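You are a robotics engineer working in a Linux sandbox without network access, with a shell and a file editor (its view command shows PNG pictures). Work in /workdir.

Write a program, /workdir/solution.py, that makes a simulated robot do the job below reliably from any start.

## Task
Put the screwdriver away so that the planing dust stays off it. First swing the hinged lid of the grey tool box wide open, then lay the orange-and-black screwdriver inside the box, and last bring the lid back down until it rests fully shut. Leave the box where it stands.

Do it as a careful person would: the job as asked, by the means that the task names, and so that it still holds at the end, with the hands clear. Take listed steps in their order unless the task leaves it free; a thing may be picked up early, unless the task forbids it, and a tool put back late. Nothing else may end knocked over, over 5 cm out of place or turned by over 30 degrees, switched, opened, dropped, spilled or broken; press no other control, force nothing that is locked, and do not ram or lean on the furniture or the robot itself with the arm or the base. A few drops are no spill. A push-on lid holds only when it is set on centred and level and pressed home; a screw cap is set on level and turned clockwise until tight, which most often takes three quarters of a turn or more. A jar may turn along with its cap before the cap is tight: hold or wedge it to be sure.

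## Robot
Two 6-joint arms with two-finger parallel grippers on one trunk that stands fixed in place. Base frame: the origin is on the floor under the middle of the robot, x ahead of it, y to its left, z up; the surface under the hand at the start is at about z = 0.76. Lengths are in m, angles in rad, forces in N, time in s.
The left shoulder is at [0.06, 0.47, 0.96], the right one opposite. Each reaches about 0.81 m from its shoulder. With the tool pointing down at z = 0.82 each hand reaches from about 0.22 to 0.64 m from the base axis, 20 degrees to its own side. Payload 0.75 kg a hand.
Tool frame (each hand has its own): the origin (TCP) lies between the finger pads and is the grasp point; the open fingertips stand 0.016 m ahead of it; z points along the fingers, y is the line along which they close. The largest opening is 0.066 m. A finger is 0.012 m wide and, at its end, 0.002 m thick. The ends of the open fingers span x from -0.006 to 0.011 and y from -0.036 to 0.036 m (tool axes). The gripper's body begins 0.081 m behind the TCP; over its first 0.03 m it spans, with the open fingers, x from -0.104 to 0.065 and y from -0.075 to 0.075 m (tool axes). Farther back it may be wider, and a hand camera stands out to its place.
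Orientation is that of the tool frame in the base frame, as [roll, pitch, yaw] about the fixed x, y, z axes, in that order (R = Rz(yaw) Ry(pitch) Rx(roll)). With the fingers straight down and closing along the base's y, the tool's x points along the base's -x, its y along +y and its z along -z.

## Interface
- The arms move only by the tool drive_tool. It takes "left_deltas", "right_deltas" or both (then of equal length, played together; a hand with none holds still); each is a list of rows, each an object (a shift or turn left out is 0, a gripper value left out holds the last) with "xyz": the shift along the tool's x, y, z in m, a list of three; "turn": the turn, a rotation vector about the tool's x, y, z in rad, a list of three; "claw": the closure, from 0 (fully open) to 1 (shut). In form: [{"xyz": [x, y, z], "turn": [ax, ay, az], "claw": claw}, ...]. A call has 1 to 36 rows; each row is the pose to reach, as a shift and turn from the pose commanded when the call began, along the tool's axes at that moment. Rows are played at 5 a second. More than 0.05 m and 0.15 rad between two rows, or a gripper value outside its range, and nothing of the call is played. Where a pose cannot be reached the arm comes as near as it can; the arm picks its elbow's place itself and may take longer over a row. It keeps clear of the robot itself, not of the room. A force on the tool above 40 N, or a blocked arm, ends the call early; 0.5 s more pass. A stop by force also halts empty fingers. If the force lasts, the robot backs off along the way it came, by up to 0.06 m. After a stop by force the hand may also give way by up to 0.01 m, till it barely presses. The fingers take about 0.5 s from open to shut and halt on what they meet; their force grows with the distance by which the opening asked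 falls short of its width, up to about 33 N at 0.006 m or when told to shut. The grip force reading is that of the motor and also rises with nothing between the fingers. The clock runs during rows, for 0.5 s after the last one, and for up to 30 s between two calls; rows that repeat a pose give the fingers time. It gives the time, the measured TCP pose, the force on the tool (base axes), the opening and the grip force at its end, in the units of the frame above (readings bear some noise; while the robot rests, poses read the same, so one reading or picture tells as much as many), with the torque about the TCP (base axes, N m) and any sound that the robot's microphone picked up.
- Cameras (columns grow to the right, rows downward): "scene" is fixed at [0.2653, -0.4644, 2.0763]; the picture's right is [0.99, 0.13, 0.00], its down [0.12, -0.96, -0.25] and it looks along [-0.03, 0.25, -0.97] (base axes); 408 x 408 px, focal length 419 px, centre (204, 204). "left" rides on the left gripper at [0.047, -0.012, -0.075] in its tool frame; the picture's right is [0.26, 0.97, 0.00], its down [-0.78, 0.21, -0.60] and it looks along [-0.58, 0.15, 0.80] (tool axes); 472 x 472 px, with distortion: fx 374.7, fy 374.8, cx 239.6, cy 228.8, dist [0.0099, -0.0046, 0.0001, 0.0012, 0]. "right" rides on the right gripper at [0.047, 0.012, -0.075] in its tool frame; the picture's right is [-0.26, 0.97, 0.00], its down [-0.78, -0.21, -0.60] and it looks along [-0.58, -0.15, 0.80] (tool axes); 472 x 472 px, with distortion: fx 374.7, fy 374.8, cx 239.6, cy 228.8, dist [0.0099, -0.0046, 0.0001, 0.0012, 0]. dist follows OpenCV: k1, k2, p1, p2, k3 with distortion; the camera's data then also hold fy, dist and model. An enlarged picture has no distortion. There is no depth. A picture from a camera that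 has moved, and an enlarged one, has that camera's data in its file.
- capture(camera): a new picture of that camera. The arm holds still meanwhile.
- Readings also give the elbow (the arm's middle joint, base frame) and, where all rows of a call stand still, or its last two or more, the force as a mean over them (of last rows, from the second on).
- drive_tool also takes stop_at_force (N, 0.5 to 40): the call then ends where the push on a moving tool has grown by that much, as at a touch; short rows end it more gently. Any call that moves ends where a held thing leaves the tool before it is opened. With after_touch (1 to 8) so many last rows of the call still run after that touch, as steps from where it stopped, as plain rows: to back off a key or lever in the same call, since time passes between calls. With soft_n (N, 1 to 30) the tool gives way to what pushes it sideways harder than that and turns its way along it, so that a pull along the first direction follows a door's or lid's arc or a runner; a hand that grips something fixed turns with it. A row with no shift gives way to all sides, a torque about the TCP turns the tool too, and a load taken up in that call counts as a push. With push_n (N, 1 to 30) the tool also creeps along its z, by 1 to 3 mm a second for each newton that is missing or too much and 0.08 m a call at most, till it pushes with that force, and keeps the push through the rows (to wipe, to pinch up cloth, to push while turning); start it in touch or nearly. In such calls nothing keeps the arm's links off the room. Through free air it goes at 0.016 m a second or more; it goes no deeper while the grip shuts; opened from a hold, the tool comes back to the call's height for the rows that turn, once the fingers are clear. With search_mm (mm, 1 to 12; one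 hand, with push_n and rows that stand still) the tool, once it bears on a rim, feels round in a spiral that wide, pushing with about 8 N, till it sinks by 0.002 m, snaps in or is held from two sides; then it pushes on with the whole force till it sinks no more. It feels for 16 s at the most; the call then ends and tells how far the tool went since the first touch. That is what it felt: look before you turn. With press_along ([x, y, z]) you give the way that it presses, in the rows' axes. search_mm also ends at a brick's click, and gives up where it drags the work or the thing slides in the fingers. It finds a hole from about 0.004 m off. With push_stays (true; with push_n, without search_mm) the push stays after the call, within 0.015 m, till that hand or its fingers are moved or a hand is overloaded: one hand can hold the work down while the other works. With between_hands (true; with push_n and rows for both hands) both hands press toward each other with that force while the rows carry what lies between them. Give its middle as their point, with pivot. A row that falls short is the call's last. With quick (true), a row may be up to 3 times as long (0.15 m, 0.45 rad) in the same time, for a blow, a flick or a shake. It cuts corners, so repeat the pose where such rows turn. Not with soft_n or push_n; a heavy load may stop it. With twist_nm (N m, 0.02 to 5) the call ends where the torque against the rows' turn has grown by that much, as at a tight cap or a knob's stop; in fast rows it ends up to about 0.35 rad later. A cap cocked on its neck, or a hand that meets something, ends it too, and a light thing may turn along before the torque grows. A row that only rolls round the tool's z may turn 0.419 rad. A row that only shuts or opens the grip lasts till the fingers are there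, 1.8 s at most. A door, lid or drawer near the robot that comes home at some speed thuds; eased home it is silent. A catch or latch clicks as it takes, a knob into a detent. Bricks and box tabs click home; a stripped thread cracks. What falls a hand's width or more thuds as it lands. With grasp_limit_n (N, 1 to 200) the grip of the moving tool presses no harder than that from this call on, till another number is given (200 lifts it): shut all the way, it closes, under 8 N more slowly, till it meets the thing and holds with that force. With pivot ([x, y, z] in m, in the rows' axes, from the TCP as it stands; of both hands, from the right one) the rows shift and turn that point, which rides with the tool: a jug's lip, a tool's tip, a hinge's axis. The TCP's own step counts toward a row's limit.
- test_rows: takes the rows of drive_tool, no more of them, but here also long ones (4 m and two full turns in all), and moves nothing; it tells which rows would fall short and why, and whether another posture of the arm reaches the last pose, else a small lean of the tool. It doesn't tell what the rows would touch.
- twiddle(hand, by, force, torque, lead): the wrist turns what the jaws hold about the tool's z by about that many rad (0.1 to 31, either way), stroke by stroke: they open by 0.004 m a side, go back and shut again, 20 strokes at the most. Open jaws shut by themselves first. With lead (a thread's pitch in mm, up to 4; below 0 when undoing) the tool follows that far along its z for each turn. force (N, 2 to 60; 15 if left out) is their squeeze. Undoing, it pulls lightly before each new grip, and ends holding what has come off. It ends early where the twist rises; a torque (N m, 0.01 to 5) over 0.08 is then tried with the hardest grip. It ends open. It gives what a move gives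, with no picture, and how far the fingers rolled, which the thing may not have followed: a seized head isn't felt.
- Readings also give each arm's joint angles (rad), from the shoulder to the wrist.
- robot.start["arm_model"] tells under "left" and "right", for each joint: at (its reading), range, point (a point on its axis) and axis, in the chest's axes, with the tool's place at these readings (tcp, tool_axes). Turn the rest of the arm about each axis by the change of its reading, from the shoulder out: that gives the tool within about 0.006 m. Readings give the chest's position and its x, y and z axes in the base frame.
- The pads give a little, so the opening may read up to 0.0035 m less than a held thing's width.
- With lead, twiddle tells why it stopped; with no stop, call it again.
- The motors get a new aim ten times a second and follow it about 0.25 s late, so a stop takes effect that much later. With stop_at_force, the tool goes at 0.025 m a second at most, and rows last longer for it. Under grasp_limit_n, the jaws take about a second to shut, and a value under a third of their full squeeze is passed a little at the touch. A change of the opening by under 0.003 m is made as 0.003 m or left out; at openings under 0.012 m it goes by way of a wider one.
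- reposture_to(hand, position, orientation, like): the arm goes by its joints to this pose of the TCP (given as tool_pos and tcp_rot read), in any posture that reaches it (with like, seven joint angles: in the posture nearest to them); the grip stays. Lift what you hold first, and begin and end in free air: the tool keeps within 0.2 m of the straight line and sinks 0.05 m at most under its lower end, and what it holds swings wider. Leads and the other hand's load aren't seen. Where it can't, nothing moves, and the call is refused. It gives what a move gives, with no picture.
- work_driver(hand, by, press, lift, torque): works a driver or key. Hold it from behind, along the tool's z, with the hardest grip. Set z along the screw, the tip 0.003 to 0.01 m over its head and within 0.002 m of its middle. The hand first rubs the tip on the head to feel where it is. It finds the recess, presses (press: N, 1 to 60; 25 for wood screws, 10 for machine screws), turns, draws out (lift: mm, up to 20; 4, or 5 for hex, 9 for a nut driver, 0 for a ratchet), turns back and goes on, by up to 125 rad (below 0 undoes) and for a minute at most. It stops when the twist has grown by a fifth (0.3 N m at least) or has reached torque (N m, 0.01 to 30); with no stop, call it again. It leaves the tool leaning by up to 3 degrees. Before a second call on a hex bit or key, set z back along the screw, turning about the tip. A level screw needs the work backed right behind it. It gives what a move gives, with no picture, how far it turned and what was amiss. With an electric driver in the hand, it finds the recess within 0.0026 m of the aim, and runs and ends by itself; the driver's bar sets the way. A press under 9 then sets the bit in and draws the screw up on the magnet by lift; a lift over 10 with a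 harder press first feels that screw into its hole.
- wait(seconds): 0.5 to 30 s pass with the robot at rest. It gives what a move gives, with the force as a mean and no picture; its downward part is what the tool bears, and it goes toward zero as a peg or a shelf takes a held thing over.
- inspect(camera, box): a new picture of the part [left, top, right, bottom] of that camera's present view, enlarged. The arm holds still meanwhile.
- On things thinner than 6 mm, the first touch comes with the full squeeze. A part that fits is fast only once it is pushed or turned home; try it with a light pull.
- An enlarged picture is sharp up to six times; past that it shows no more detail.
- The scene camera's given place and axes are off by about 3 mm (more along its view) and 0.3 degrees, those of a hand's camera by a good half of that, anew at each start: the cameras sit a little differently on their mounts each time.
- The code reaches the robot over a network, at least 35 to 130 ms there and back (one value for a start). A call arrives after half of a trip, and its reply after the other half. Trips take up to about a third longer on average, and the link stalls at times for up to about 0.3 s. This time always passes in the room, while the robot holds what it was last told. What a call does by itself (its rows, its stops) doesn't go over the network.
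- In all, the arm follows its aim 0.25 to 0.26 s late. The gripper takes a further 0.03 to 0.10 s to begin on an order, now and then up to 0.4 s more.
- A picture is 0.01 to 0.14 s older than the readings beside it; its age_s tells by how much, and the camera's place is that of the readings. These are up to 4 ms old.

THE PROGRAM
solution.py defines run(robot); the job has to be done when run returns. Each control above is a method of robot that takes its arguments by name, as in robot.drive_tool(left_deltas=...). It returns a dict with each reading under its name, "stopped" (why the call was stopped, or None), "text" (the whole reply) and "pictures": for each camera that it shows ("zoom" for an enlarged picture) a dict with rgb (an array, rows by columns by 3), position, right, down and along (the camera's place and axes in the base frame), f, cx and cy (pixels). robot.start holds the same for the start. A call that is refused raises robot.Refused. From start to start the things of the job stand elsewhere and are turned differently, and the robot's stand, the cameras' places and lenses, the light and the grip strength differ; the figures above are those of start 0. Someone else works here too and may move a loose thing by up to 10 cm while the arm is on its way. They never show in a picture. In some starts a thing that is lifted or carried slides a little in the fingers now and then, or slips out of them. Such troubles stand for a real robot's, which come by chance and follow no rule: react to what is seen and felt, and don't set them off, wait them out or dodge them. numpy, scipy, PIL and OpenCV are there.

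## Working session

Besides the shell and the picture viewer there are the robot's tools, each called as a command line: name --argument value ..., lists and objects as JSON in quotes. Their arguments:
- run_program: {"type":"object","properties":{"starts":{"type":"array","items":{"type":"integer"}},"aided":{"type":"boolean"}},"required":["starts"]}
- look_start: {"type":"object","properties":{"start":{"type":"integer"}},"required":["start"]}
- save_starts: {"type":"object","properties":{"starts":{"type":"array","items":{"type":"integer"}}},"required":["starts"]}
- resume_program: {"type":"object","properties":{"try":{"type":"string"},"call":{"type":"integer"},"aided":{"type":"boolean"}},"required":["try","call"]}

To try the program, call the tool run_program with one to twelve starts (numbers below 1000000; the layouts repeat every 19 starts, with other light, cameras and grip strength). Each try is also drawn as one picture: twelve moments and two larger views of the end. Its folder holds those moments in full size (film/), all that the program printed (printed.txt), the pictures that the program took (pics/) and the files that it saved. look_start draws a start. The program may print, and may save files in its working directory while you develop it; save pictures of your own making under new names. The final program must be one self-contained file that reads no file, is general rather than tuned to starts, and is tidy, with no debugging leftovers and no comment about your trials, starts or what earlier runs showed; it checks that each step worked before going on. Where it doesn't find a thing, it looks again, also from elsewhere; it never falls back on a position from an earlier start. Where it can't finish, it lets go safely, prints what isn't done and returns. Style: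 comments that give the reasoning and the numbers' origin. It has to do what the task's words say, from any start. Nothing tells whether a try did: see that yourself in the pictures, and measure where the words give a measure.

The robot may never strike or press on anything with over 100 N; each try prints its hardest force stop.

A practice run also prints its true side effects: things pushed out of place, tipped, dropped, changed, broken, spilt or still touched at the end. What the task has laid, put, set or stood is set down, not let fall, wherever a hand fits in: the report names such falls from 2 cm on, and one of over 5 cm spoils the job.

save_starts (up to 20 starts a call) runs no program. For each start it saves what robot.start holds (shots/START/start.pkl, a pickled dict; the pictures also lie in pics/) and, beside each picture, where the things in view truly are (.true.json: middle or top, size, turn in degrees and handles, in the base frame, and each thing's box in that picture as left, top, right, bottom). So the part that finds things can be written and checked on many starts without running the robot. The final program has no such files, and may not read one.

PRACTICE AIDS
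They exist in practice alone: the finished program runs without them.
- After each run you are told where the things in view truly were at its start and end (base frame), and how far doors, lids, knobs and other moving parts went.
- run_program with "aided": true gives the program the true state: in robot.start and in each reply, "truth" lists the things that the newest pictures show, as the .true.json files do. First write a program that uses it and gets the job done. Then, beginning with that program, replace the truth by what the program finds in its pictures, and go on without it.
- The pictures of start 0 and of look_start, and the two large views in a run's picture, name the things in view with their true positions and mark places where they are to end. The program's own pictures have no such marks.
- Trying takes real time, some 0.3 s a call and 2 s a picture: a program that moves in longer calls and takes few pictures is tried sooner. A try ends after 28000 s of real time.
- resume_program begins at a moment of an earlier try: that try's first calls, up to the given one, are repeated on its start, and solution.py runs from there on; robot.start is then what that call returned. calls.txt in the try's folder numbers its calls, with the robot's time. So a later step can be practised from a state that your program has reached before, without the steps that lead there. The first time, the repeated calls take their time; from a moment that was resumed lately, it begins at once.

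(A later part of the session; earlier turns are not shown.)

```bash
cd /workdir && cat src/e_job.py
```

```text
# ---------------------------------------------------------------- looking

AJAR = 2.3           # degrees; the lid rests on its catch there
FREE = AJAR + 0.5
GOOD_SHARE = 0.45    # true fits find 0.55 to 0.8 of the edges


def box_in_photo(photo, doubt, hidden=False):
    """The box's place, its axes and the lid's angle, searched for all over the table; or None.
    The camera's height may be off by `doubt`. From above, a lid that is ajar looks shut."""
    middle = vec(0.37, 0.05, TABLE_Z)
    fit = BoxFit(photo, middle, np.eye(3), np.zeros(3), vec(0.3, 0.3, doubt, doubt, doubt, 1), hidden)
    cell = 2 if photo.focal[0] < 520 * np.linalg.norm(photo.pos - middle) else 3
    places = [np.r_[-about_z(yaw) @ vec(x, y, 0), 0, 0, np.radians(yaw)]
              for x in np.linspace(-0.12, 0.12, 4) for y in np.linspace(-0.28, 0.28, 8)
              for yaw in range(-32, 33, 4)]
    _, share, state = max((fit.search([np.r_[place, lid] for place in places], np.r_[np.zeros(6), lid], cell)
                           for lid in (0, WIDE_OPEN)), key=lambda result: result[1])
    if share < GOOD_SHARE:
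        return None
    rot = about_z(-np.degrees(state[5]))
    return middle - rot @ vec(*state[:2], 0), rot, state[6]


def locate_box(rig):
    """Find the box by the scene camera, or else by a hand's, and return the lid's angle."""
    rig.left.park()
    rig.right.park()
    found = box_in_photo(rig.photo("scene"), 0.002)
    for hand in (rig.left, rig.right):
        if not found:
            hand.hover(-50 * hand.outward, -50 * hand.outward)
            hand.grip(OPEN)
            found = box_in_photo(rig.photo(hand.side), 0.03, finger_mask(hand))
            hand.park()
    if not found:
        raise Unfinished("the tool box was not found")
    rig.box_pos, rig.box_rot, lid = found
    if not rig.touched:    # whatever moved it so far was not the robot
        rig.home = rig.box_pos, rig.box_rot
    return lid


def sight(hand, guesses, wide):
    """Fit the box in a new picture of this hand's camera, from each of these believed states.
    `wide` is for a new posture, where the readings may be off by 30 mm and 8 degrees."""
    box_rot = hand.error_rot.T @ hand.rig.box_rot
    fit = BoxFit(hand.rig.photo(hand.side), hand.read_pos - box_rot @ hand.pos, box_rot, hand.pos,
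                 np.repeat([0.012, 0.06] if wide else [0.0045, 0.03], 3), finger_mask(hand))
    if wide:
        tilts = (-6, -2, 2, 6)
        changes = np.array([np.r_[fit.axes[:, 2] * depth, fit.axes @ np.radians([nod, pan, roll]), 0]
                            for depth in (-0.014, 0, 0.014) for nod in tilts for pan in tilts
                            for roll in np.linspace(-10, 10, 9)])
        fits = [fit.search(guess + changes, guess, 3) for guess in guesses]
    else:
        fits = [fit.refine(guess, guess) for guess in guesses]
    _, share, state = max(fits, key=lambda result: result[0])
    return state if share > GOOD_SHARE else None


def look(hand, lids, wide=False):
    """Measure where the hand truly is and return the lid's angle, which is near one of `lids`."""
    guesses = [np.r_[np.zeros(6), lid] for lid in lids]
    state = sight(hand, guesses, wide)
    if state is None:    # once more, from a little higher
        hand.shift([0, 0, 0.02] if wide else [0, 0, 0])
        state = sight(hand, guesses, True)
    if state is None:
        raise Unfinished(f"the {hand.side} camera did not find the tool box")
    box_rot = hand.rig.box_rot
    hand.error_pos = hand.error_pos + box_rot @ state[:3]
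    hand.error_rot = box_rot @ turn(state[3:6]) @ box_rot.T @ hand.error_rot
    return state[6]


def come_to_see(hand, pos, rot, above, lids):
    """Take up a new posture from `above` it (the arm follows a descent closely, a rise not) and
    look."""
    hand.forget()
    if not (hand.swing_to(*hand.as_read(pos + above, rot)) and hand.go(pos, rot, claw=OPEN)):
        if np.linalg.norm(hand.pos - pos) > 0.04:
            raise Unfinished(f"the {hand.side} hand was stopped on its way to the tool box")
    return look(hand, lids, wide=True)


def withdraw(hand):
    """Back off and park. The swing to the parking place dips, so it begins well clear of the lid."""
    if hand.parked:
        return
    if hand.rig.box_pos is not None:
        upright = hand.rot[2, 2] < -0.8
        if not upright:    # the fingers may be under the lid
            hand.shift(-0.06 * hand.rot[:, 2] * [1, 1, 0], step=0.015)
        hand.shift([0, 0, max(0.28 - hand.pos[2], 0)])
        if upright:
            hand.shift([0, hand.outward * max(0.33 - hand.outward * hand.pos[1], 0), 0])
        elif abs(hand.pos[1]) < HALF_LENGTH:
            hand.shift([0, 0.1 * hand.outward, max(0.43 - hand.pos[2], 0)])
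    hand.park()


# ---------------------------------------------------------------- the lid

# The catch may hold more than the empty box weighs, so the left hand lifts the tab while the right
# keeps the body down. Neither can follow the lid's whole arc without dragging the box, so from 15
# degrees on the lid rides on shut fingers, which reach in from both ends like rods.
HOOK_TIP = vec(-HALF_WIDTH, -0.01, 0.125)    # under the tab, a little toward the right hand
LOWER_TIP = vec(0, -JAW, TIP)
END_LOOK = vec(0, -0.045, 0.04)
PROP_ANGLE = 22


def front_rot(rig):
    """The left hand square to the box's front, unless that takes its wrist, 0.25 m behind the
    fingers, past the end of its reach at y = -0.06. Any flatter, it meets the robot's platform."""
    tab = rig.box_pos + rig.box_rot @ HOOK_TIP
    most = np.degrees(np.arcsin(np.clip((tab[1] + 0.06) / 0.25, -1, 1)))
    return side_on(np.clip(most - heading(rig.box_rot[:, 0]), -20, 0), 6)


def end_rot(rig):
    """The right hand square to the box's end: its fingertips hold on the wall only within about 15
    degrees of that. On a box turned clockwise it splits the difference, to stay off the robot."""
    return side_on(90 - min(heading(rig.box_rot[:, 0]), 0) / 2, 8)


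def under_lid(rig, degrees, out=0.0):
    """The pose at which the right hand's shut fingers bear the lid's rim at this angle, or `out`
    of it along the fingers. They taper, and are 20 mm from their axis where the rim lies on them."""
    rot = side_on(np.interp(degrees, [20, 60], [heading(end_rot(rig)[:, 2]), 80]), 8)
    tip = vec(-0.06, -0.168, RIM_Z - np.interp(degrees, [30, 90], [0.02, 0.012]))
    return on_lid(tip, degrees) - rot[:, 2] * (TIP + out), rot


def behind_lid(degrees, out=0.0):
    """The same for the left hand's fingers, against the lid's top."""
    rot = side_on(-78, 8) @ about_z(180)
    return on_lid(vec(-0.055, 0.165, LID_Z + 0.014), degrees) - rot[:, 2] * (TIP + out), rot


def end_view(hand):
    """A pose, in the posture of the two above, from which the camera sees both box and lid."""
    rot = side_on(-90 * hand.outward, 12) @ about_z(90 + 90 * hand.outward)
    return vec(-0.085, 0.31 * hand.outward, 0.18), rot


def see_end(hand, lid):
    return come_to_see(hand, *end_view(hand), vec(0, 0.03 * hand.outward, 0.13), [lid])


def front_view(rig):
    rot = front_rot(rig)
    return HOOK_TIP + [0, 0, 0.06] - 0.082 * rot[:, 2], rot


def see_front(hand):
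    return come_to_see(hand, *front_view(hand.rig), vec(0, 0.04, 0.14), [0, AJAR])


class Hook:
    """The left hand's lower fingertip under the tab. The jaws stay open, so the camera keeps its
    view; a pinch would have to slant, and then works itself off the tab."""

    def __init__(self, hand, lid):
        self.hand, self.lid, self.rot = hand, lid, front_rot(hand.rig)
        self.creep = self.twist = 0.0
        pos = on_lid(HOOK_TIP - [0, 0, 0.005], lid) - self.rot @ LOWER_TIP
        for offset in ([-0.04, 0, 0.025], [-0.018, 0, 0.012]):
            hand.go(pos + offset, self.rot, step=0.01)
            look(hand, [lid])
        for _ in range(4):    # the jaws clear tab and top by only 6 mm each
            hand.go(pos + [-0.014, 0, 0], self.rot, step=0.004)
            look(hand, [lid])
            if hand.pos[2] < pos[2] + 0.002:
                break
        # The tab is 6 mm deep and the camera judges depth to 3 mm, so the hand goes on until it
        # sees the box give way or its command leads by 10 mm, which is about 8 N.
        hand.rig.touched = True
        hand.shift([pos[0] - 0.002 - hand.pos[0], 0, 0], step=0.004)
        look(hand, [lid])
        untouched = hand.error_pos
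        for _ in range(8):
            hand.shift([0.0025, 0, 0], step=0.004)
            look(hand, [lid])
            given = (untouched - hand.error_pos) @ hand.rig.box_rot[:, 0]
            if given > 0.0012 or hand.lead[0] > 0.01 or hand.pos[0] > pos[0] + 0.006:
                break
        # Where on the shut lid the fingertip was set, and where it was last seen.
        self.seat = self.spot = np.r_[on_lid(self.tip, -lid)[:2], HOOK_TIP[2]]

    @property
    def tip(self):
        return self.hand.pos + self.hand.rot @ LOWER_TIP

    @property
    def risen(self):
        """By how many degrees the tab has come up, be it with the lid alone or with the whole box."""
        return np.degrees(np.arcsin((self.tip[2] - self.seat[2]) / (HINGE[0] - self.seat[0])))

    def watch(self):
        """Measure the lid's angle on the body, and how far the fingertip has crept from its seat."""
        hand, guesses = self.hand, []
        for lid in (0, max(self.risen, AJAR)):
            spin = vec(0, np.radians(lid - self.risen), self.twist)
            shift = on_lid(self.spot, lid) - turn(spin) @ hand.rot @ LOWER_TIP - hand.pos
            # The box may have slid sideways by more than one fit's reach, which is 4 mm.
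            guesses += [np.r_[shift + [0, slid, 0], spin, lid] for slid in (0.007, 0, -0.007, -0.014, -0.021)]
        state = sight(hand, guesses, False)
        if state is None:
            state = sight(hand, guesses, True)
        if state is None:
            raise Unfinished("the left camera lost the tab")
        self.twist, self.lid = state[5:]
        self.spot = on_lid(hand.pos + state[:3] + turn(state[3:6]) @ hand.rot @ LOWER_TIP, -self.lid)
        self.creep = max(self.seat[0] - self.spot[0], 0)
        if self.spot[2] > self.seat[2] + 0.005:
            raise Unfinished("the tab slipped off the finger")

    def step(self, degrees):
        """Move the tab by this angle from where it has got to; the arm sticks and then starts."""
        hand = self.hand
        arc = on_lid(self.seat, self.risen + degrees) - on_lid(self.seat, self.risen)
        if self.lid > FREE:
            aside = (self.seat[1] - self.spot[1]) / 3
        else:
            # The arm reaches across from the left. By its joints' stiffness it pulls straight up
            # when the command leads by 0.14 mm to the right for each millimetre upward.
            lead = hand.aim_pos - hand.read_pos + arc
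            aside = -0.14 * lead[2] - lead[1]
        hand.go(self.tip + arc + [self.creep, aside, 0] - self.rot @ LOWER_TIP, self.rot, step=0.004)


def on_seam(rig, degrees, offset):
    """The right hand's pose with its fingertips next to the seam, near the front of the box's end,
    when the box is tipped back by this angle. At this slope the tips need little pressure to hold."""
    rot = about_y(degrees) @ side_on(heading(end_rot(rig)[:, 2]), 42)
    return on_lid(vec(-0.07, -HALF_LENGTH, RIM_Z) + offset, degrees) - rot[:, 2] * TIP, rot


def push_body_down(rig, hook, harder):
    """The right fingertips slide down the end of the tipped box, catch on the body's rim in the
    seam and push the body back onto the table. The left hand only holds still, so the friction in
    its joints works for it."""
    left, right = rig.left, rig.right
    tilt, slid = hook.risen, hook.tip[1] - hook.spot[1]
    right.go(*on_seam(rig, tilt, [0, slid - 0.015, 0.022]), step=0.006, claw=SHUT)
    # With a lead toward the robot, the fingertips drag the tab onto the hook rather than off it.
    right.go(*on_seam(rig, tilt, [-0.002 - right.lead[0], slid - 0.002, 0.011]), step=0.004)
    right.shift([0, 0.005 + harder, 0], step=0.003)
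    for _ in range(18):
        # The left hand leans against the right one's push, unless it nears the end of the tab.
        follow = [hook.creep, 0.001 if hook.spot[1] < -0.027 else -0.0004,
                  0.002 * np.clip(tilt - hook.risen, 0, 2)]
        whole = rig.drive({right: right.aim_by([0, 0.001, -0.003]), left: left.aim_by(follow)}, step=0.003)
        hook.watch()
        tip = right.pos + TIP * right.rot[:, 2]
        if hook.lid > FREE or tip[2] < RIM_Z or not whole:
            break
    right.error_pos = right.error_pos - rig.box_rot[:, 1] * (tip[1] + HALF_LENGTH)    # the box has slid
    right.shift([0, -0.005, max(-right.lead[2], 0) + 0.004], step=0.004)
    right.shift([0, -0.035, 0.01], step=0.006)
    right.go(*on_seam(rig, 0, END_LOOK), claw=OPEN)


def lift_lid(rig, hook):
    """Raise the tab. A catch of over 7 N lets the whole box tip instead of the lid."""
    pushes = 0
    for _ in range(40):
        if hook.lid > FREE:
            for _ in range(3):    # the jolt of the catch may have shaken the finger half off
                if hook.creep > 0.002:
                    hook.step(0)
                    hook.watch()
            if hook.risen > 14:
                return
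            hook.step(3)
        elif hook.risen < 3.5:
            hook.step(3 if hook.risen < 1.5 else 1.8)
        elif pushes < 3:
            push_body_down(rig, hook, 0.002 * pushes)
            pushes += 1
        else:
            break
        if hook.risen > 1:
            hook.watch()
    for _ in range(8):
        if hook.risen > 0:
            hook.step(-2)
    raise Unfinished("the lid's catch did not give")


def lower_lid(rig, degrees):
    """Bring the lid down on the right hand's fingers, and let it slide off their taper."""
    right = rig.right
    for angle in np.linspace(degrees, 14, int((degrees - 14) / 8) + 2)[1:]:
        right.go(*under_lid(rig, angle), step=0.008)
    rot = end_rot(rig)
    for out, height in ((0.005, 0.140), (0.015, 0.133), (0.025, 0.129), (0.035, 0.128), (0.06, 0.128)):
        right.go(vec(-0.06, -0.168, height) - rot[:, 2] * (TIP + out), rot, step=0.003)


def carry_lid(rig, angles):
    """Take the lid over its point of balance, near 68 degrees, between the fingers of both hands.
    They leave it 11 degrees of play, so that they never squeeze it."""
    for angle in angles:
        if not rig.drive({rig.right: rig.right.aim_for(*under_lid(rig, min(angle, 90))),
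                          rig.left: rig.left.aim_for(*behind_lid(angle + 11))}, step=0.008):
            print("A hand fell short along the lid's arc.")


def open_lid(rig):
    left, right = rig.left, rig.right
    come_to_see(right, *on_seam(rig, 0, [0, -0.07, 0.06]), vec(0, -0.01, 0.14), [0, AJAR])
    lid = AJAR if see_front(left) > AJAR / 2 else 0
    right.go(*on_seam(rig, 0, END_LOOK), step=0.01)
    look(right, [lid])
    hook = Hook(left, lid)
< truncated lines 319-337 >
...  left.go(*behind_lid(70, 0.1), claw=SHUT)
    left.reach(*behind_lid(70))
    for angle in (28, 36, 44, 51, 58):
        right.go(*under_lid(rig, angle), step=0.008)
    carry_lid(rig, (66, 74, 82, 90, 98, 104))
    rig.drive({right: right.aim_for(*under_lid(rig, 90, 0.1)), left: left.aim_for(*behind_lid(115, 0.1))})
    left.go(*end_view(left), claw=OPEN)
    if look(left, [WIDE_OPEN], wide=True) < WIDE_OPEN - 10:
        raise Unfinished("the lid did not come wide open")


def on_wall(hand):
    """The hand from above, with its jaws on both sides of the open box's front wall."""
    return vec(0.002 - HALF_WIDTH, 0.15 * hand.outward, RIM_Z - 0.008), top_down(-90 * hand.outward)


def drift(rig):
    """By how much the robot has shifted the box, at the end that has moved most."""
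    ends = np.array([[0, -HALF_LENGTH, 0], [0, HALF_LENGTH, 0]])
    return np.linalg.norm(rig.box_pos - rig.home[0] + ends @ (rig.box_rot - rig.home[1]).T, axis=1).max()


def put_back(rig):
    """The empty box slides at 6 N, so forcing its catch shifts it by a centimetre or two. Both hands
    pinch its front wall and slide it back to where it stood."""
    hands = rig.left, rig.right
    for hand in hands:
        pos, rot = on_wall(hand)
        outward = vec(0, hand.outward, 0)
        come_to_see(hand, pos + 0.07 * outward + [0.04, 0, 0.12], rot, 0.1 * outward + 0.06 * UP, [WIDE_OPEN])
        hand.go(pos + 0.05 * UP, rot)
        look(hand, [WIDE_OPEN])
        hand.go(pos + 0.03 * UP, rot)
        hand.reach(pos, rot, step=0.01)
    rig.drive({hand: hand.aim_by([0, 0, 0]) for hand in hands}, claw=SHUT, hold=4)
    rig.box_pos, rig.box_rot = rig.home
    for _ in range(3):
        if not rig.drive({hand: hand.aim_for(*on_wall(hand)) for hand in hands}, step=0.005):
            break
    # With its lead taken back, a hand does not jump when it lets go.
    rig.drive({hand: hand.aim_by(-hand.lead * [1, 1, 0]) for hand in hands}, claw=OPEN, hold=3)


def press_home(left):
    """Press on the lid's front edge, harder and harder, until the catch clicks."""
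    rot = side_on(0, 45)
    pos = vec(-0.08, 0.03, LID_Z) - rot[:, 2] * TIP
    left.reach(pos + [-0.04, 0, 0.05], rot, within=0.01, claw=SHUT)
    left.go(pos + [0, 0, 0.015], rot)
    for _ in range(8):
        if not left.shift([0, 0, -0.01], step=0.005) or "click" in left.rig.readings["text"]:
            break
    left.reach(pos + [0, 0, 0.04], rot, within=0.02)
    left.go(pos + [-0.06, 0, 0.04], rot, claw=OPEN)
    left.go(*front_view(left.rig))


def shut_lid(rig, lid):
    left, right = rig.left, rig.right
    if lid > 90:
        for hand in (left, right):
            see_end(hand, WIDE_OPEN)
        rig.drive({right: right.aim_for(*under_lid(rig, 88, 0.1)), left: left.aim_for(*behind_lid(115, 0.1))},
                  claw=SHUT)
        left.reach(*behind_lid(115))
        right.reach(*under_lid(rig, 88))
        carry_lid(rig, (93, 85, 77, 69, 61, 53, 45))
        left.go(*behind_lid(62, 0.1))
        lower_lid(rig, 45)
        withdraw(right)
        left.go(*end_view(left), claw=OPEN)
        withdraw(left)
    if see_front(left) > AJAR / 2:
        press_home(left)
        if look(left, [0, AJAR], wide=True) > AJAR / 2:
            raise Unfinished("the lid's catch did not take")


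# ---------------------------------------------------------------- the screwdriver

# The gripper's body and the backs of its fingers, in tool axes.
GRIPPER = np.array([[x, y, z] for x in np.linspace(-0.104, 0.065, 7) for y in np.linspace(-0.075, 0.075, 5)
                    for z in (-0.081, -0.11, -0.14)] + [[x, y, -0.04] for x in (-0.015, 0.015) for y in (-0.05, 0.05)])
PLATFORM_X, PLATFORM_Z = 0.18, 0.83    # the front edge of the robot's own platform, in the base frame
GRIP_DEPTH = 0.007    # the handle's axis beyond the TCP; the fingertips then stay 6 mm over the table
# From these places, in the handle's axes, both orange parts show between the fingers.
LOOK_OFFSETS = vec(-0.1, 0, 0.2), vec(-0.05, 0, 0.11), vec(-0.04, 0, 0.055)
CARRY_Z = 0.22        # the shaft clears the rim even when it droops by 35 degrees


def over_box(point):
    return abs(point[0]) < HALF_WIDTH and abs(point[1]) < HALF_LENGTH


def clearance(rig, pos, rot):
    """How far the gripper stays from the platform, the open lid and the walls, on the TCP's side."""
    points = pos + GRIPPER @ rot.T
    platform = ((rig.box_pos + points @ rig.box_rot.T)[:, ::2] - [PLATFORM_X, PLATFORM_Z]).max(1)
    aside = (np.abs(points[:, :2]) - [HALF_WIDTH, HALF_LENGTH]).max(1) * (-1 if over_box(pos) else 1)
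    lid = (np.abs(on_lid(points, -WIDE_OPEN) - [0, 0, 0.16]) - [HALF_WIDTH, HALF_LENGTH, 0.04]).max(1)
    return min(np.maximum(aside, points[:, 2] - RIM_Z).min(), lid.min(), platform.min())


def grasp_pose(middle, yaw, lean, roll=0.0):
    """The hand over the handle, leaning toward its butt and rolled about it by so many degrees."""
    rot = about_z(yaw) @ about_x(roll) @ about_y(-lean) @ top_down(0)
    return middle - GRIP_DEPTH * rot[:, 2], rot


def stretch(rig):
    """From 0 for a box near the right shoulder to 1 for one at the end of the arm's reach."""
    spot = rig.box_pos + rig.box_rot @ vec(0, -0.1, 0)
    return np.interp(np.linalg.norm((spot - rig.right.kinematics.points[1])[:2]), [0.52, 0.6], [0, 1])


def laying_pose(rig, lean):
    """The screwdriver along the box's floor, tip to the left. The gripper's body dips under the
    rim, so it goes in the middle of the box's width and keeps off the end wall."""
    slope = np.radians(lean)
    room = 0.065 / np.cos(slope) + 0.1 * np.tan(slope) + 0.04 - 0.018 * stretch(rig)
    return grasp_pose(vec(0, room - HALF_LENGTH, FLOOR_Z + AXIS_Z), 90, lean)


def screwdriver_from_above(rig):
    """The handle's middle and yaw in the box frame by the scene camera, or None. Its orange parts
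    are only a few pixels wide, so the table is searched in enlarged squares of half a metre."""
    photo = rig.photo("scene")
    for y in (-0.4, -0.1, -0.65, 0.2, 0.5):
        local = (rig.box_pos + [0, y, 0] - photo.pos) @ photo.rot
        half = min(0.25 * photo.focal[0] / local[2], min(photo.rgb.shape[:2]) / 2)
        middle = np.clip(photo.pixels(local), half, np.subtract(photo.rgb.shape[1::-1], half))
        square = np.r_[middle - half, middle + half].astype(int).tolist()
        zoom = Photo(rig.call("inspect", camera="scene", box=square)["pictures"]["zoom"])
        found = fit_screwdriver(zoom, TABLE_Z + AXIS_Z, 0.002)
        if found:
            return rig.box_rot.T @ (found[0] - rig.box_pos), heading(rig.box_rot.T @ found[1])
    return None


def screwdriver_from_hand(hand):
    """The same by a hand's camera, as that hand must go to meet it."""
    doubt = 0.01 + 0.05 * hand.pos[2]    # the camera's tilt is uncertain, too
    found = fit_screwdriver(hand.rig.photo(hand.side), TABLE_Z + AXIS_Z - hand.error_pos[2], doubt)
    if not found:
        return None
    to_box = hand.rig.box_rot.T @ hand.error_rot
    return hand.pos + to_box @ (found[0] - hand.read_pos), heading(to_box @ found[1])


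def screwdriver_from_around(rig):
    """The same from several sides, for when the box or its lid hides it from the scene camera."""
    hand = rig.right
    for yaw, facing in ((-30, 70), (15, 15), (45, 45), (50, -45)):
        hand.hover(yaw, facing)
        hand.grip(OPEN)
        found = screwdriver_from_hand(hand)
        if found:
            return found
    hand.park()
    return None


def wrist_yaw(rig, middle, yaw, near=None):
    """The handle's yaw, counted so that the wrist can follow, which turns 175 degrees either way
    from the arm's own heading. Beyond that the closing jaws turn the handle."""
    arm = heading(middle - rig.box_rot.T @ (rig.right.kinematics.points[1] - rig.box_pos))
    near = arm if near is None else near
    return np.clip(near + (yaw - near + 180) % 360 - 180, arm - 168, arm + 168)


def plan_grasp(rig, middle, yaw):
    """The lean and roll that keep the gripper off the box. A far box asks for a lean, too."""
    def cost(tilt):
        room = clearance(rig, *grasp_pose(middle, yaw, *tilt))
        return 2000 * max(0.03 - room, 0) + abs(tilt[0] - 15 * stretch(rig)) + 1.2 * abs(tilt[1])

    return min(((lean, roll) for lean in range(-15, 19, 3) for roll in range(-15, 16, 3)), key=cost)


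def close_in(rig, middle, yaw):
    """Come down over the handle, looking again at each height, as someone may have moved it.
    Returns its middle and yaw and the hand's lean and roll."""
    hand = rig.right
    hand.forget()
    yaw = wrist_yaw(rig, middle, yaw)
    tilt = plan_grasp(rig, middle, yaw)
    pos, rot = grasp_pose(middle, yaw, *tilt)
    hand.swing_to(*hand.as_read(pos + [0, 0, 0.24], rot))
    for offset in LOOK_OFFSETS:
        for _ in range(3):
            view = pos + about_z(yaw) @ offset
            if (rig.box_pos + rig.box_rot @ view)[0] < PLATFORM_X + 0.065:
                view[2] = max(view[2], PLATFORM_Z - TABLE_Z + TIP + 0.025)
            hand.go(view, rot, claw=OPEN)
            found = screwdriver_from_hand(hand)
            if not found and offset is not LOOK_OFFSETS[-1]:
                break
            if not found or abs(wrist_yaw(rig, *found, yaw) - yaw) > 100:
                raise Unfinished("the screwdriver is not where it was seen")
            moved, middle, yaw = np.linalg.norm(found[0] - middle), found[0], wrist_yaw(rig, *found, yaw)
            if moved > 0.035:
                tilt = plan_grasp(rig, middle, yaw)
            pos, rot = grasp_pose(middle, yaw, *tilt)
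            if moved < 0.02 + 0.1 * offset[2]:
                break
    return middle, yaw, tilt


def straddle(hand, pos, rot):
    """Bring the jaws down on both sides of the handle. At 54 mm they leave it 10 mm a side and keep
    off what lies next to it. A command 12 mm under the hand means that it rests on something."""
    above = pos - 0.055 * rot[:, 2]
    hand.go(vec(*above[:2], max(above[2], hand.pos[2])), rot, claw=0.18)
    hand.reach(above, rot)
    for height in (0.03, 0.015, 0, 0, 0):
        hand.go(pos - height * rot[:, 2], rot, step=0.006)
        if hand.pos[2] < pos[2] + 0.003 or hand.lead[2] < -0.012:
            break
    if hand.pos[2] > pos[2] + 0.008:
        raise Unfinished("the fingers met something above the screwdriver")


def carry_into_box(rig, yaw, lean):
    """Turn beside the box, where the shaft sweeps clear of the lid and the robot, and go in."""
    hand = rig.right
    pos, rot = laying_pose(rig, lean)
    first = yaw + np.clip(90 - yaw, -40, 40)
    route = [(hand.pos + [0, 0, 0.06], hand.rot), (vec(*hand.pos[:2], CARRY_Z), hand.rot)]
    route += [(vec(-0.04, -0.33, CARRY_Z), about_z(angle - 90) @ rot)
              for angle in np.linspace(first, 90, int(abs(90 - first) / 120) + 2)]
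    route += [(vec(*pos[:2], 0.18), rot), (vec(*pos[:2], 0.15), rot)]
    for waypoint in route:
        check_hold(hand)
        hand.go(*waypoint, step=0.02)
    check_hold(hand)
    if np.linalg.norm((hand.pos - pos)[:2]) > 0.015:
        raise Unfinished("the hand did not get over the middle of the box")
    return pos, rot


def check_hold(hand):
    if not 0.018 < hand.gap < 0.042:    # the handle is 24 to 34 mm thick
        raise Unfinished("the fingers have no hold of the screwdriver's handle")


def set_down(hand, pos, rot):
    """Lower the screwdriver until it bears on what is under it, let go and lift the hand off."""
    for height in (0.06, 0.03, 0.012):
        hand.go(pos + [0, 0, height], rot, step=0.012)
    for _ in range(8):
        height = hand.pos[2]
        if not hand.shift([0, 0, -0.005], step=0.003) or hand.pos[2] > height - 0.002:
            break
    hand.grip(0.2)
    hand.go(pos + [0, 0, 0.11], rot, step=0.015)


def stow_screwdriver(rig, attempt):
    hand = rig.right
    # The handle will block the camera, so the hand's error over the box is measured beforehand.
    pos, rot = laying_pose(rig, 15 * stretch(rig))
    come_to_see(hand, vec(0, -0.2, 0.24), rot, vec(-0.02, -0.13, 0.06), [WIDE_OPEN])
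    hand.go(pos + [0, -0.04, 0.17], rot)
    look(hand, [WIDE_OPEN])
    error = hand.error_pos, hand.error_rot
    withdraw(hand)
    # After a failure the other camera has the first word.
    finders = (screwdriver_from_above, screwdriver_from_around)[::-1 if attempt % 2 else 1]
    found = finders[0](rig) or finders[1](rig)
    if not found:
        raise Unfinished("the screwdriver was not found")
    middle, yaw, tilt = close_in(rig, *found)
    grasp = grasp_pose(middle, yaw, *tilt)
    if over_box(middle) and (rig.laid or clearance(rig, *grasp) < 0.008):
        return    # it lies in the box, and if it fell there, no hand fits in to lay it anew
    straddle(hand, *grasp)
    hand.grip(SHUT)
    hand.error_pos, hand.error_rot = error
    grasp = hand.pos, hand.rot
    try:
        pos, rot = carry_into_box(rig, yaw, tilt[0])
    except Unfinished:
        if hand.gap > 0.003:    # whatever the jaws still hold goes back to where it lay
            hand.go(vec(*grasp[0][:2], max(hand.pos[2], grasp[0][2])), grasp[1], step=0.02)
            set_down(hand, *grasp)
        raise
    set_down(hand, pos, rot)
    rig.laid = True
    hand.go(pos + [0, -0.04, 0.14], rot, claw=OPEN)
    found = screwdriver_from_hand(hand)
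    if not (found and over_box(found[0]) and found[0][2] < RIM_Z / 2):
        raise Unfinished("the screwdriver was not seen to lie in the box")


# ---------------------------------------------------------------- the job

STEPS = OPEN_LID, STOW, SHUT_LID = "open the lid", "lay the screwdriver in the box", "shut the lid"
ATTEMPTS = 5


def run(robot):
    """Each step starts with a look at how things stand and ends with both hands parked, so a step
    that fails can simply be begun again."""
    rig = Rig(robot)
    step, failures, corrections = OPEN_LID, dict.fromkeys(STEPS, 0), 0
    while step and failures[step] < ATTEMPTS:
        try:
            lid = locate_box(rig)
            if step == OPEN_LID:
                if lid < 90:
                    open_lid(rig)
                step = STOW
            elif step == STOW:
                if lid < 90:
                    step = OPEN_LID
                    raise Unfinished("the lid did not stay open")
                if drift(rig) > 0.012 and corrections < 2:
                    corrections += 1
                    put_back(rig)
                else:
                    rig.touched = False
                    stow_screwdriver(rig, failures[step])
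                    step = SHUT_LID
            else:
                shut_lid(rig, lid)
                step = None
        except (Unfinished, robot.Refused) as trouble:
            print(f"Trying to {step}: {trouble}.")
            failures[step] += 1
        withdraw(rig.right)
        withdraw(rig.left)
    if step:
        print("Not done:", "; ".join(STEPS[STEPS.index(step):]) + ".")
    else:
        print("The screwdriver lies in the tool box and the lid is shut.")
```

```bash
cd /workdir && sed -n 312,345p src/e_job.py && cat src/c_box.py
```

```text
def open_lid(rig):
    left, right = rig.left, rig.right
    come_to_see(right, *on_seam(rig, 0, [0, -0.07, 0.06]), vec(0, -0.01, 0.14), [0, AJAR])
    lid = AJAR if see_front(left) > AJAR / 2 else 0
    right.go(*on_seam(rig, 0, END_LOOK), step=0.01)
    look(right, [lid])
    hook = Hook(left, lid)
    lift_lid(rig, hook)
    lid = look(right, [hook.risen], wide=True)
    if lid < 10:
        raise Unfinished("the lid did not come up")
    # The fingers go in 6 mm under the rim: once they bear it, going deeper would drag the box.
    right.go(*under_lid(rig, lid + 4, 0.06), claw=SHUT)
    right.go(*under_lid(rig, lid - 2, 0.042), step=0.006)
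    right.go(*under_lid(rig, lid - 2), step=0.006)
    left.shift([-0.025, 0, 0], step=0.008)
    right.reach(*under_lid(rig, PROP_ANGLE), step=0.008)
    withdraw(left)
    try:
        if see_end(left, PROP_ANGLE) < PROP_ANGLE - 8:
            raise Unfinished("the lid does not lie on the right hand's fingers")
    except Unfinished:
        lower_lid(rig, PROP_ANGLE)
        raise

    left.go(*behind_lid(70, 0.1), claw=SHUT)
    left.reach(*behind_lid(70))
    for angle in (28, 36, 44, 51, 58):
        right.go(*under_lid(rig, angle), step=0.008)
    carry_lid(rig, (66, 74, 82, 90, 98, 104))
    rig.drive({right: right.aim_for(*under_lid(rig, 90, 0.1)), left: left.aim_for(*behind_lid(115, 0.1))})
    left.go(*end_view(left), claw=OPEN)
    if look(left, [WIDE_OPEN], wide=True) < WIDE_OPEN - 10:
        raise Unfinished("the lid did not come wide open")
# ---------------------------------------------------------------- seeing the box

# The box frame has its origin on the table under the box's middle, x toward the hinge, y to the
# robot's left. All sizes of the box are measured from pictures of it.
HALF_WIDTH, HALF_LENGTH = 0.1038, 0.2
FLOOR_Z, RIM_Z, LID_Z = 0.003, 0.124, 0.179
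HINGE = vec(0.106, 0, RIM_Z)
WIDE_OPEN = 105    # degrees, at the hinge's stop


def on_lid(point, degrees):
    """Where a point of the shut lid is when the lid stands open by that angle."""
    return HINGE + (point - HINGE) @ about_y(degrees).T


class BoxEdges:
    """Points, 4 mm apart, on the straight edges that the box shows in a picture."""

    def __init__(self):
        self.rows = []
        wide, long, front = HALF_WIDTH, HALF_LENGTH, (-1, 0, 0)
        for y, z, weight in ((0.0922, 0.128, 2), (0.1322, 0.128, 2)):    # latch plates on the lid
            self.add(True, (-0.1083, y, z), (-0.1083, y, 0.1417), front, weight)
        self.add(True, (-0.1083, 0.095, 0.1437), (-0.1083, 0.129, 0.1437), front)
        for y in (0.0894, 0.1352):                                       # and on the body
            self.add(False, (-0.1078, y, 0.096), (-0.1078, y, 0.114), front, 2)
        self.add(False, (-0.1078, 0.092, 0.0938), (-0.1078, 0.132, 0.0938), front)
        for y, z in ((0.156, 0.105), (0.1443, 0.105), (0.1314, 0.085), (0.1194, 0.085)):    # ribs
            self.add(False, (-0.1047, y, 0.015), (-0.1055, y, z), front, 0.4, facing=0.4)
        self.add(False, (-0.1057, 0.146, 0.1067), (-0.1057, 0.154, 0.1067), front, facing=0.4)
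        # The tab, a rounded bar that is lighter than the lid.
        self.add(True, (-0.1056, 0.002, 0.1295), (-0.1056, 0.027, 0.1295), (-0.5, 0, -1), 1.5,
                 radius=0.0042, lighter=(0.5, 0, 1), facing=0.2)
        self.add(True, (-wide, 0.002, 0.1337), (-wide, 0.027, 0.1337), (-1, 0, 1),
                 lighter=(-1, 0, -1), facing=0.7)
        self.add(True, (-0.1056, 0.0306, 0.128), (-0.1056, 0.0306, 0.131), (-0.5, 1, 0), 2,
                 radius=0.0042, lighter=(0, -1, 0), facing=0.6)
        # The lid's rim, lighter than what lies under it.
        for near, far in ((0.04, 0.08), (0.145, 0.18)):
            self.add(True, (-wide, near, RIM_Z), (-wide, far, RIM_Z), front, 1.5, lighter=UP)
        self.add(True, (-0.08, long, RIM_Z), (0.08, long, RIM_Z), (0, 1, 0), lighter=UP)
        # The body's foot, darker than the table.
        self.add(False, (-0.0976, 0.002, FLOOR_Z), (-0.0976, 0.11, FLOOR_Z), front, 0.5, lighter=-UP)
        self.add(False, (-0.08, 0.1941, FLOOR_Z), (0.08, 0.1941, FLOOR_Z), (0, 1, 0), 0.5, lighter=-UP)
        for y in (0.0998, 0.1806):                                       # panels on the lid
            self.add(True, (-0.054, y, 0.1811), (0.054, y, 0.1811), UP, facing=0.15)
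        self.add(True, (-0.075, 0.1851, 0.1658), (0.075, 0.1851, 0.1658), (0, 1, 1), radius=0.0132)
        for side in (-1, 1):
            self.add(True, (side * 0.065, 0.11, 0.1811), (side * 0.065, 0.17, 0.1811), UP, facing=0.15)
            self.add(True, (side * 0.0889, 0.002, 0.1658), (side * 0.0889, 0.175, 0.1658),
                     (side, 0, 1), 0.7, radius=0.0132)
            self.add(True, (side * 0.0894, 0.1856, 0.128), (side * 0.0877, 0.1839, 0.165),
                     (side, 1, 0), radius=0.0144)
            self.add(False, (side * 0.0832, 0.1797, 0.01), (side * 0.0894, 0.1856, 0.118),
                     (side, 1, 0), 0.7, radius=0.0144)
        # The lower side of the dark seam, 1.5 mm wide, that shows only while the lid is shut.
        first_seam = len(self.rows)
        for near, far in ((0.04, 0.08), (0.145, 0.18)):
            self.add(False, (-wide, near, 0.1225), (-wide, far, 0.1225), front, 2, lighter=-UP)
        # Rims that show only while the lid is off them.
        first_rim = len(self.rows)
        for side in (-1, 1):
            self.add(False, (side * 0.103, 0.002, 0.123), (side * 0.103, 0.18, 0.123), UP, 0.7, facing=-1)
        self.add(False, (-0.085, 0.199, 0.123), (0.085, 0.199, 0.123), UP, facing=-1)
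        self.add(True, (-0.103, 0.002, RIM_Z), (-0.103, 0.18, RIM_Z), (1, 0, 0), 0.7, facing=-0.12)
        self.add(True, (-0.085, 0.199, RIM_Z), (0.085, 0.199, RIM_Z), (0, -1, 0), facing=-0.12)
        (self.lid, self.points, self.along, self.outward, self.lighter, self.weight, self.radius,
         self.facing) = (np.array(column) for column in zip(*self.rows))
        self.rim = np.arange(len(self.rows)) >= first_rim
        self.seam = (np.arange(len(self.rows)) >= first_seam) & ~self.rim

    def add(self, lid, begin, end, outward, weight=1.0, radius=0.0, lighter=(0, 0, 0), facing=None):
        """An edge of the box's left half, and its mirror image. A sharp edge shows when `outward`
        points at the camera by more than the cosine `facing`. A rounded one is given by its axis
        and shows as an outline, where that lies so near to `outward`."""
        begin, end = vec(*begin), vec(*end)
        facing = facing or (0.72 if radius else 0.12)
        for mirror in (vec(1, 1, 1), vec(1, -1, 1)):
            for point in np.linspace(begin, end, max(2, int(np.linalg.norm(end - begin) / 0.004))):
                self.rows.append((lid, point * mirror, unit(end - begin) * mirror,
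                                  unit(vec(*outward)) * mirror, lighter * mirror, weight, radius, facing))

    def seen_from(self, eye, degrees):
        """Index, place, direction and lighter side of the points that show from `eye`."""
        swing = about_y(degrees)
        points = np.where(self.lid[:, None], on_lid(self.points, degrees), self.points)
        along, outward, lighter = (np.where(self.lid[:, None], v @ swing.T, v)
                                   for v in (self.along, self.outward, self.lighter))
        sight = eye - points
        square = sight - along * np.sum(sight * along, 1, keepdims=True)
        sine = np.minimum(self.radius / np.linalg.norm(square, axis=1), 0.9)[:, None]
        aside = unit(np.cross(along, square))
        aside *= np.sign(np.sum(aside * outward, 1, keepdims=True))
        normal = aside * np.sqrt(1 - sine ** 2) + unit(square) * sine
        points = points + normal * self.radius[:, None]
        shows = np.sum(np.where(self.radius[:, None] > 0, normal, unit(sight)) * outward, 1) > self.facing
        shows &= ~(self.rim if degrees < 1.5 else self.seam)
        shows &= ~self.walled_off(eye, points, 0.008, RIM_Z)
        shows &= ~self.walled_off(on_lid(eye, -degrees), on_lid(points, -degrees), LID_Z - 0.005, RIM_Z)
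        index = np.flatnonzero(shows)
        return index, points[index], along[index], lighter[index] * (degrees < 60)

    @staticmethod
    def walled_off(eye, points, closed_z, open_z):
        """Which points lie behind a wall of the shell that is closed at one height and open at the
        other. The shell is taken some millimetres too small, so that it spares its own edges."""
        corners = np.array([[-0.096, -0.192, closed_z], [0.096, 0.192, open_z]])
        cuts = (corners[:, None] - eye) / (points - eye + 1e-12)
        enter, leave = cuts.min(0).max(1), cuts.max(0).min(1)
        mouth = cuts[1, :, 2]
        return (enter < leave) & (leave > 0) & (((enter < 1) & (enter != mouth))
                                                | ((leave < 1) & (leave != mouth)))


BOX_EDGES = BoxEdges()


class Photo:
    """A picture without its lens distortion, and the camera's pose in the base frame."""

    def __init__(self, picture):
        self.focal = vec(picture["f"], picture.get("fy", picture["f"]))
        self.centre = vec(picture["cx"], picture["cy"]) - 0.5
        self.rgb = picture["rgb"]
        if "dist" in picture:
            lens = np.r_[np.c_[np.diag(self.focal), self.centre], [[0, 0, 1]]]
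            self.rgb = cv2.undistort(self.rgb, lens, np.array(picture["dist"]))
        self.pos = np.array(picture["position"])
        self.rot = Rotation.from_matrix(
            np.column_stack([picture["right"], picture["down"], picture["along"]])).as_matrix()

    def pixels(self, local):
        """Columns and rows of points that are given in the camera's axes."""
        return self.centre + self.focal * local[..., :2] / np.maximum(local[..., 2:], 1e-3)

    def rays(self, pixels):
        """Directions of sight in the base frame, each of length 1 along the camera's axis."""
        flat = (pixels - self.centre) / self.focal
        return np.concatenate([flat, np.ones_like(flat[..., :1])], -1) @ self.rot.T


def finger_mask(hand):
    """Where the open or nearly open fingers stand in their own camera's picture."""
    inward = (2 * JAW - hand.gap) * 2000    # px; each jaw moves 4 px a millimetre
    near = [(0, 92), (120 + inward, 92 + inward / 3), (124 + inward, 140 + inward / 3),
            (0, 320 + 4 * inward)]
    far = [(342 - inward, 195), (356 - inward, 155), (480, 207), (480, 472), (390 - 2 * inward, 472)]
    mask = np.zeros((472, 480), np.uint8)
    cv2.fillPoly(mask, [np.int32(near), np.int32(far)], 1)
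    mask = cv2.dilate(mask, np.ones((13, 13)))
    return (mask if hand.side == "left" else mask[:, ::-1])[:, :472] > 0


class BoxFit:
    """Fits the box's edges to those of a picture.

    The state has seven numbers: the camera's shift and its turn about `pivot`, both in the box
    frame and counted from the believed pose, and the lid's angle in degrees. `spread` tells how far
    the first six may be off, and keeps the fit in place where the picture leaves it open."""

    def __init__(self, photo, box_pos, box_rot, pivot, spread, hidden=False):
        self.photo, self.pivot, self.spread = photo, pivot, spread
        self.eye, self.axes = box_rot.T @ (photo.pos - box_pos), box_rot.T @ photo.rot
        self.hidden = np.pad(np.zeros(np.subtract(photo.rgb.shape[:2], 8), bool), 4,
                             constant_values=True) | hidden
        # In the logarithm an edge is as strong in the shade as in the sun.
        shade = np.log(photo.rgb.mean(2, dtype=np.float32) + 15)
        self.slopes = {blur: np.dstack([ndimage.gaussian_filter(shade, blur, order)
                                        for order in ((0, 1), (1, 0))])
                       * np.float32(blur ** 0.5) * ~self.hidden[..., None] for blur in (1.2, 2.5)}

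    def leeway(self, believed):
        """A shut lid is held at its angle; any other may be some degrees off."""
        return np.r_[self.spread, 3 if believed[6] else 0.01]

    def camera(self, state):
        spin = turn(state[3:6])
        return self.pivot + spin @ (self.eye - self.pivot) + state[:3], spin @ self.axes

    def edges(self, state):
        """The edge points as this state shows them: pixels, normals (toward the lighter side where
        that is known), whether it is known, weights, and how the pixels move with the state."""
        eye, axes = self.camera(state)
        index, points, along, lighter = BOX_EDGES.seen_from(eye, state[6])
        local = (points - eye) @ axes
        pixels = self.photo.pixels(local)
        keep = (local[:, 2] > 0.03) & (np.abs(pixels - self.photo.centre).max(1) < 330)
        index, points, along, lighter, local, pixels = (
            v[keep] for v in (index, points, along, lighter, local, pixels))

        def drift(motion):
            return (self.photo.pixels(local + 1e-5 * motion @ axes) - pixels) / 1e-5

        tangent = drift(along)
        normal = unit(tangent + 1e-9) @ [[0, 1], [-1, 0]]
        normal[np.sum(drift(lighter) * normal, 1) < 0] *= -1
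        weight = BOX_EDGES.weight[index] * np.clip(np.linalg.norm(tangent, axis=1) / 2000, 0.15, 1.5)
        swing = np.cross([0, np.radians(1), 0], points - HINGE) * BOX_EDGES.lid[index, None]
        motions = [*-np.eye(3), *(np.cross(points - self.pivot - state[:3], axis) for axis in np.eye(3)),
                   swing]
        return pixels, normal, lighter.any(1), weight, np.stack([drift(m) for m in motions], -1)

    def match(self, state, reach, blur):
        """For each point in view the offset, within `reach` px along its normal, of the picture's
        edge and that edge's clearness from 0 to 1; then the weights and the Jacobian."""
        pixels, normal, sided, weight, moves = self.edges(state)
        column, row = np.clip(pixels, 0, np.subtract(self.hidden.shape[::-1], 1)).astype(int).T
        pixels, normal, sided, weight, moves = (v[~self.hidden[row, column]]
                                                for v in (pixels, normal, sided, weight, moves))
        tangent, offsets = normal @ [[0, -1], [1, 0]], np.linspace(-reach, reach, 17)
        probes = pixels[:, None] + normal[:, None] * offsets[:, None]
        slope = np.zeros(probes.shape)
        for slide in (-3, 0, 3) if len(probes) else ():
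            slope += cv2.remap(self.slopes[blur], np.float32(probes + slide * tangent[:, None]), None,
                               cv2.INTER_LINEAR) / 3
        across = np.sum(slope * normal[:, None], 2)
        strength = np.where(sided[:, None], across, np.abs(across))
        strength = np.maximum(strength - np.abs(np.sum(slope * tangent[:, None], 2)), 0)
        best = np.argmax(strength * np.exp(-0.7 * (offsets / reach) ** 2), 1)
        strength = strength[np.arange(len(best)), best]
        clear = strength / (strength + 0.015) * (best > 0) * (best < 16)
        return offsets[best], clear, weight, np.einsum("pi,pij->pj", normal, moves)

    def refine(self, state, believed, reach=14):
        """The fit next to `state`, as (score, share of the edges found, state)."""
        leeway = self.leeway(believed)
        for reach in np.minimum((14, 9, 6, 4, 3, 3), reach):
            offset, clear, weight, jacobian = self.match(state, reach, 2.5 if reach > 4 else 1.2)
            step = np.zeros(7)
            for _ in range(4):
                trust = weight * (2 * clear / reach) ** 2 / (1 + (3 * (offset - jacobian @ step) / reach) ** 2)
                step = np.linalg.solve(jacobian.T @ (jacobian * trust[:, None]) + np.diag(leeway ** -2),
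                                       jacobian.T @ (trust * offset) - (state - believed) / leeway ** 2)
            state = state + step
        offset, clear, weight, _ = self.match(state, 3, 1.2)
        found = weight @ (clear * np.exp(-0.5 * (offset / 1.5) ** 2))
        # Texture alone gives a point about 0.15; ten points' worth of doubt spoils a fit on scraps.
        score = found - 0.15 * weight.sum() - 0.5 * np.sum(((state - believed) / leeway) ** 2)
        return score, found / (weight.sum() + 5), state

    def search(self, starts, believed, cell):
        """The best fit around any of these states. Each is first slid over the picture, by up to 14
        cells of `cell` px, on maps of the edges that run in each of 24 directions."""
        maps = []
        for angle in np.arange(24) * np.pi / 12:
            across, lengthwise = np.moveaxis(self.slopes[2.5 if cell > 2 else 1.2] @ about_z(np.degrees(angle))[:2, :2], 2, 0)
            strength = np.maximum(across - 1.5 * np.abs(lengthwise), 0)
            clear = cv2.dilate(strength / (strength + 0.02), np.ones((2 * cell + 1, 2 * cell + 1)))
            maps.append(np.pad(np.where(self.hidden, 0.15, clear)[::cell, ::cell], 30, constant_values=0.15))
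        maps = np.float32(maps)
        maps = np.concatenate([0.85 * np.maximum(maps, np.roll(maps, 12, 0)), maps]) - 0.15
        slides, rated = np.arange(-14, 15, 2), []
        for state in starts:
            pixels, normal, sided, weight, moves = self.edges(state)
            way = np.rint(np.arctan2(normal[:, 1], normal[:, 0]) * 12 / np.pi).astype(int) % 24 + 24 * sided
            column, row = np.clip(np.rint(pixels / cell).astype(int) + 30, 14, maps.shape[1] - 15).T
            scores = np.tensordot(weight, maps[way[:, None, None], row[:, None, None] + slides[:, None],
                                               column[:, None, None] + slides], 1)
            slide = slides[list(np.unravel_index(scores.argmax(), scores.shape))][::-1] * cell
            gain = np.tensordot(weight, moves[..., :3], 1) / (weight.sum() + 1e-9) * self.spread[:3]
            state = state + np.r_[np.linalg.pinv(gain) @ slide * self.spread[:3], 0, 0, 0, 0]
            rated.append((scores.max() - 0.5 * np.sum(((state - believed) / self.leeway(believed)) ** 2), state))
        rated.sort(key=lambda entry: -entry[0])
        return max((self.refine(state, believed, 5 * cell) for _, state in rated[:25]), key=lambda fit: fit[0])
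```

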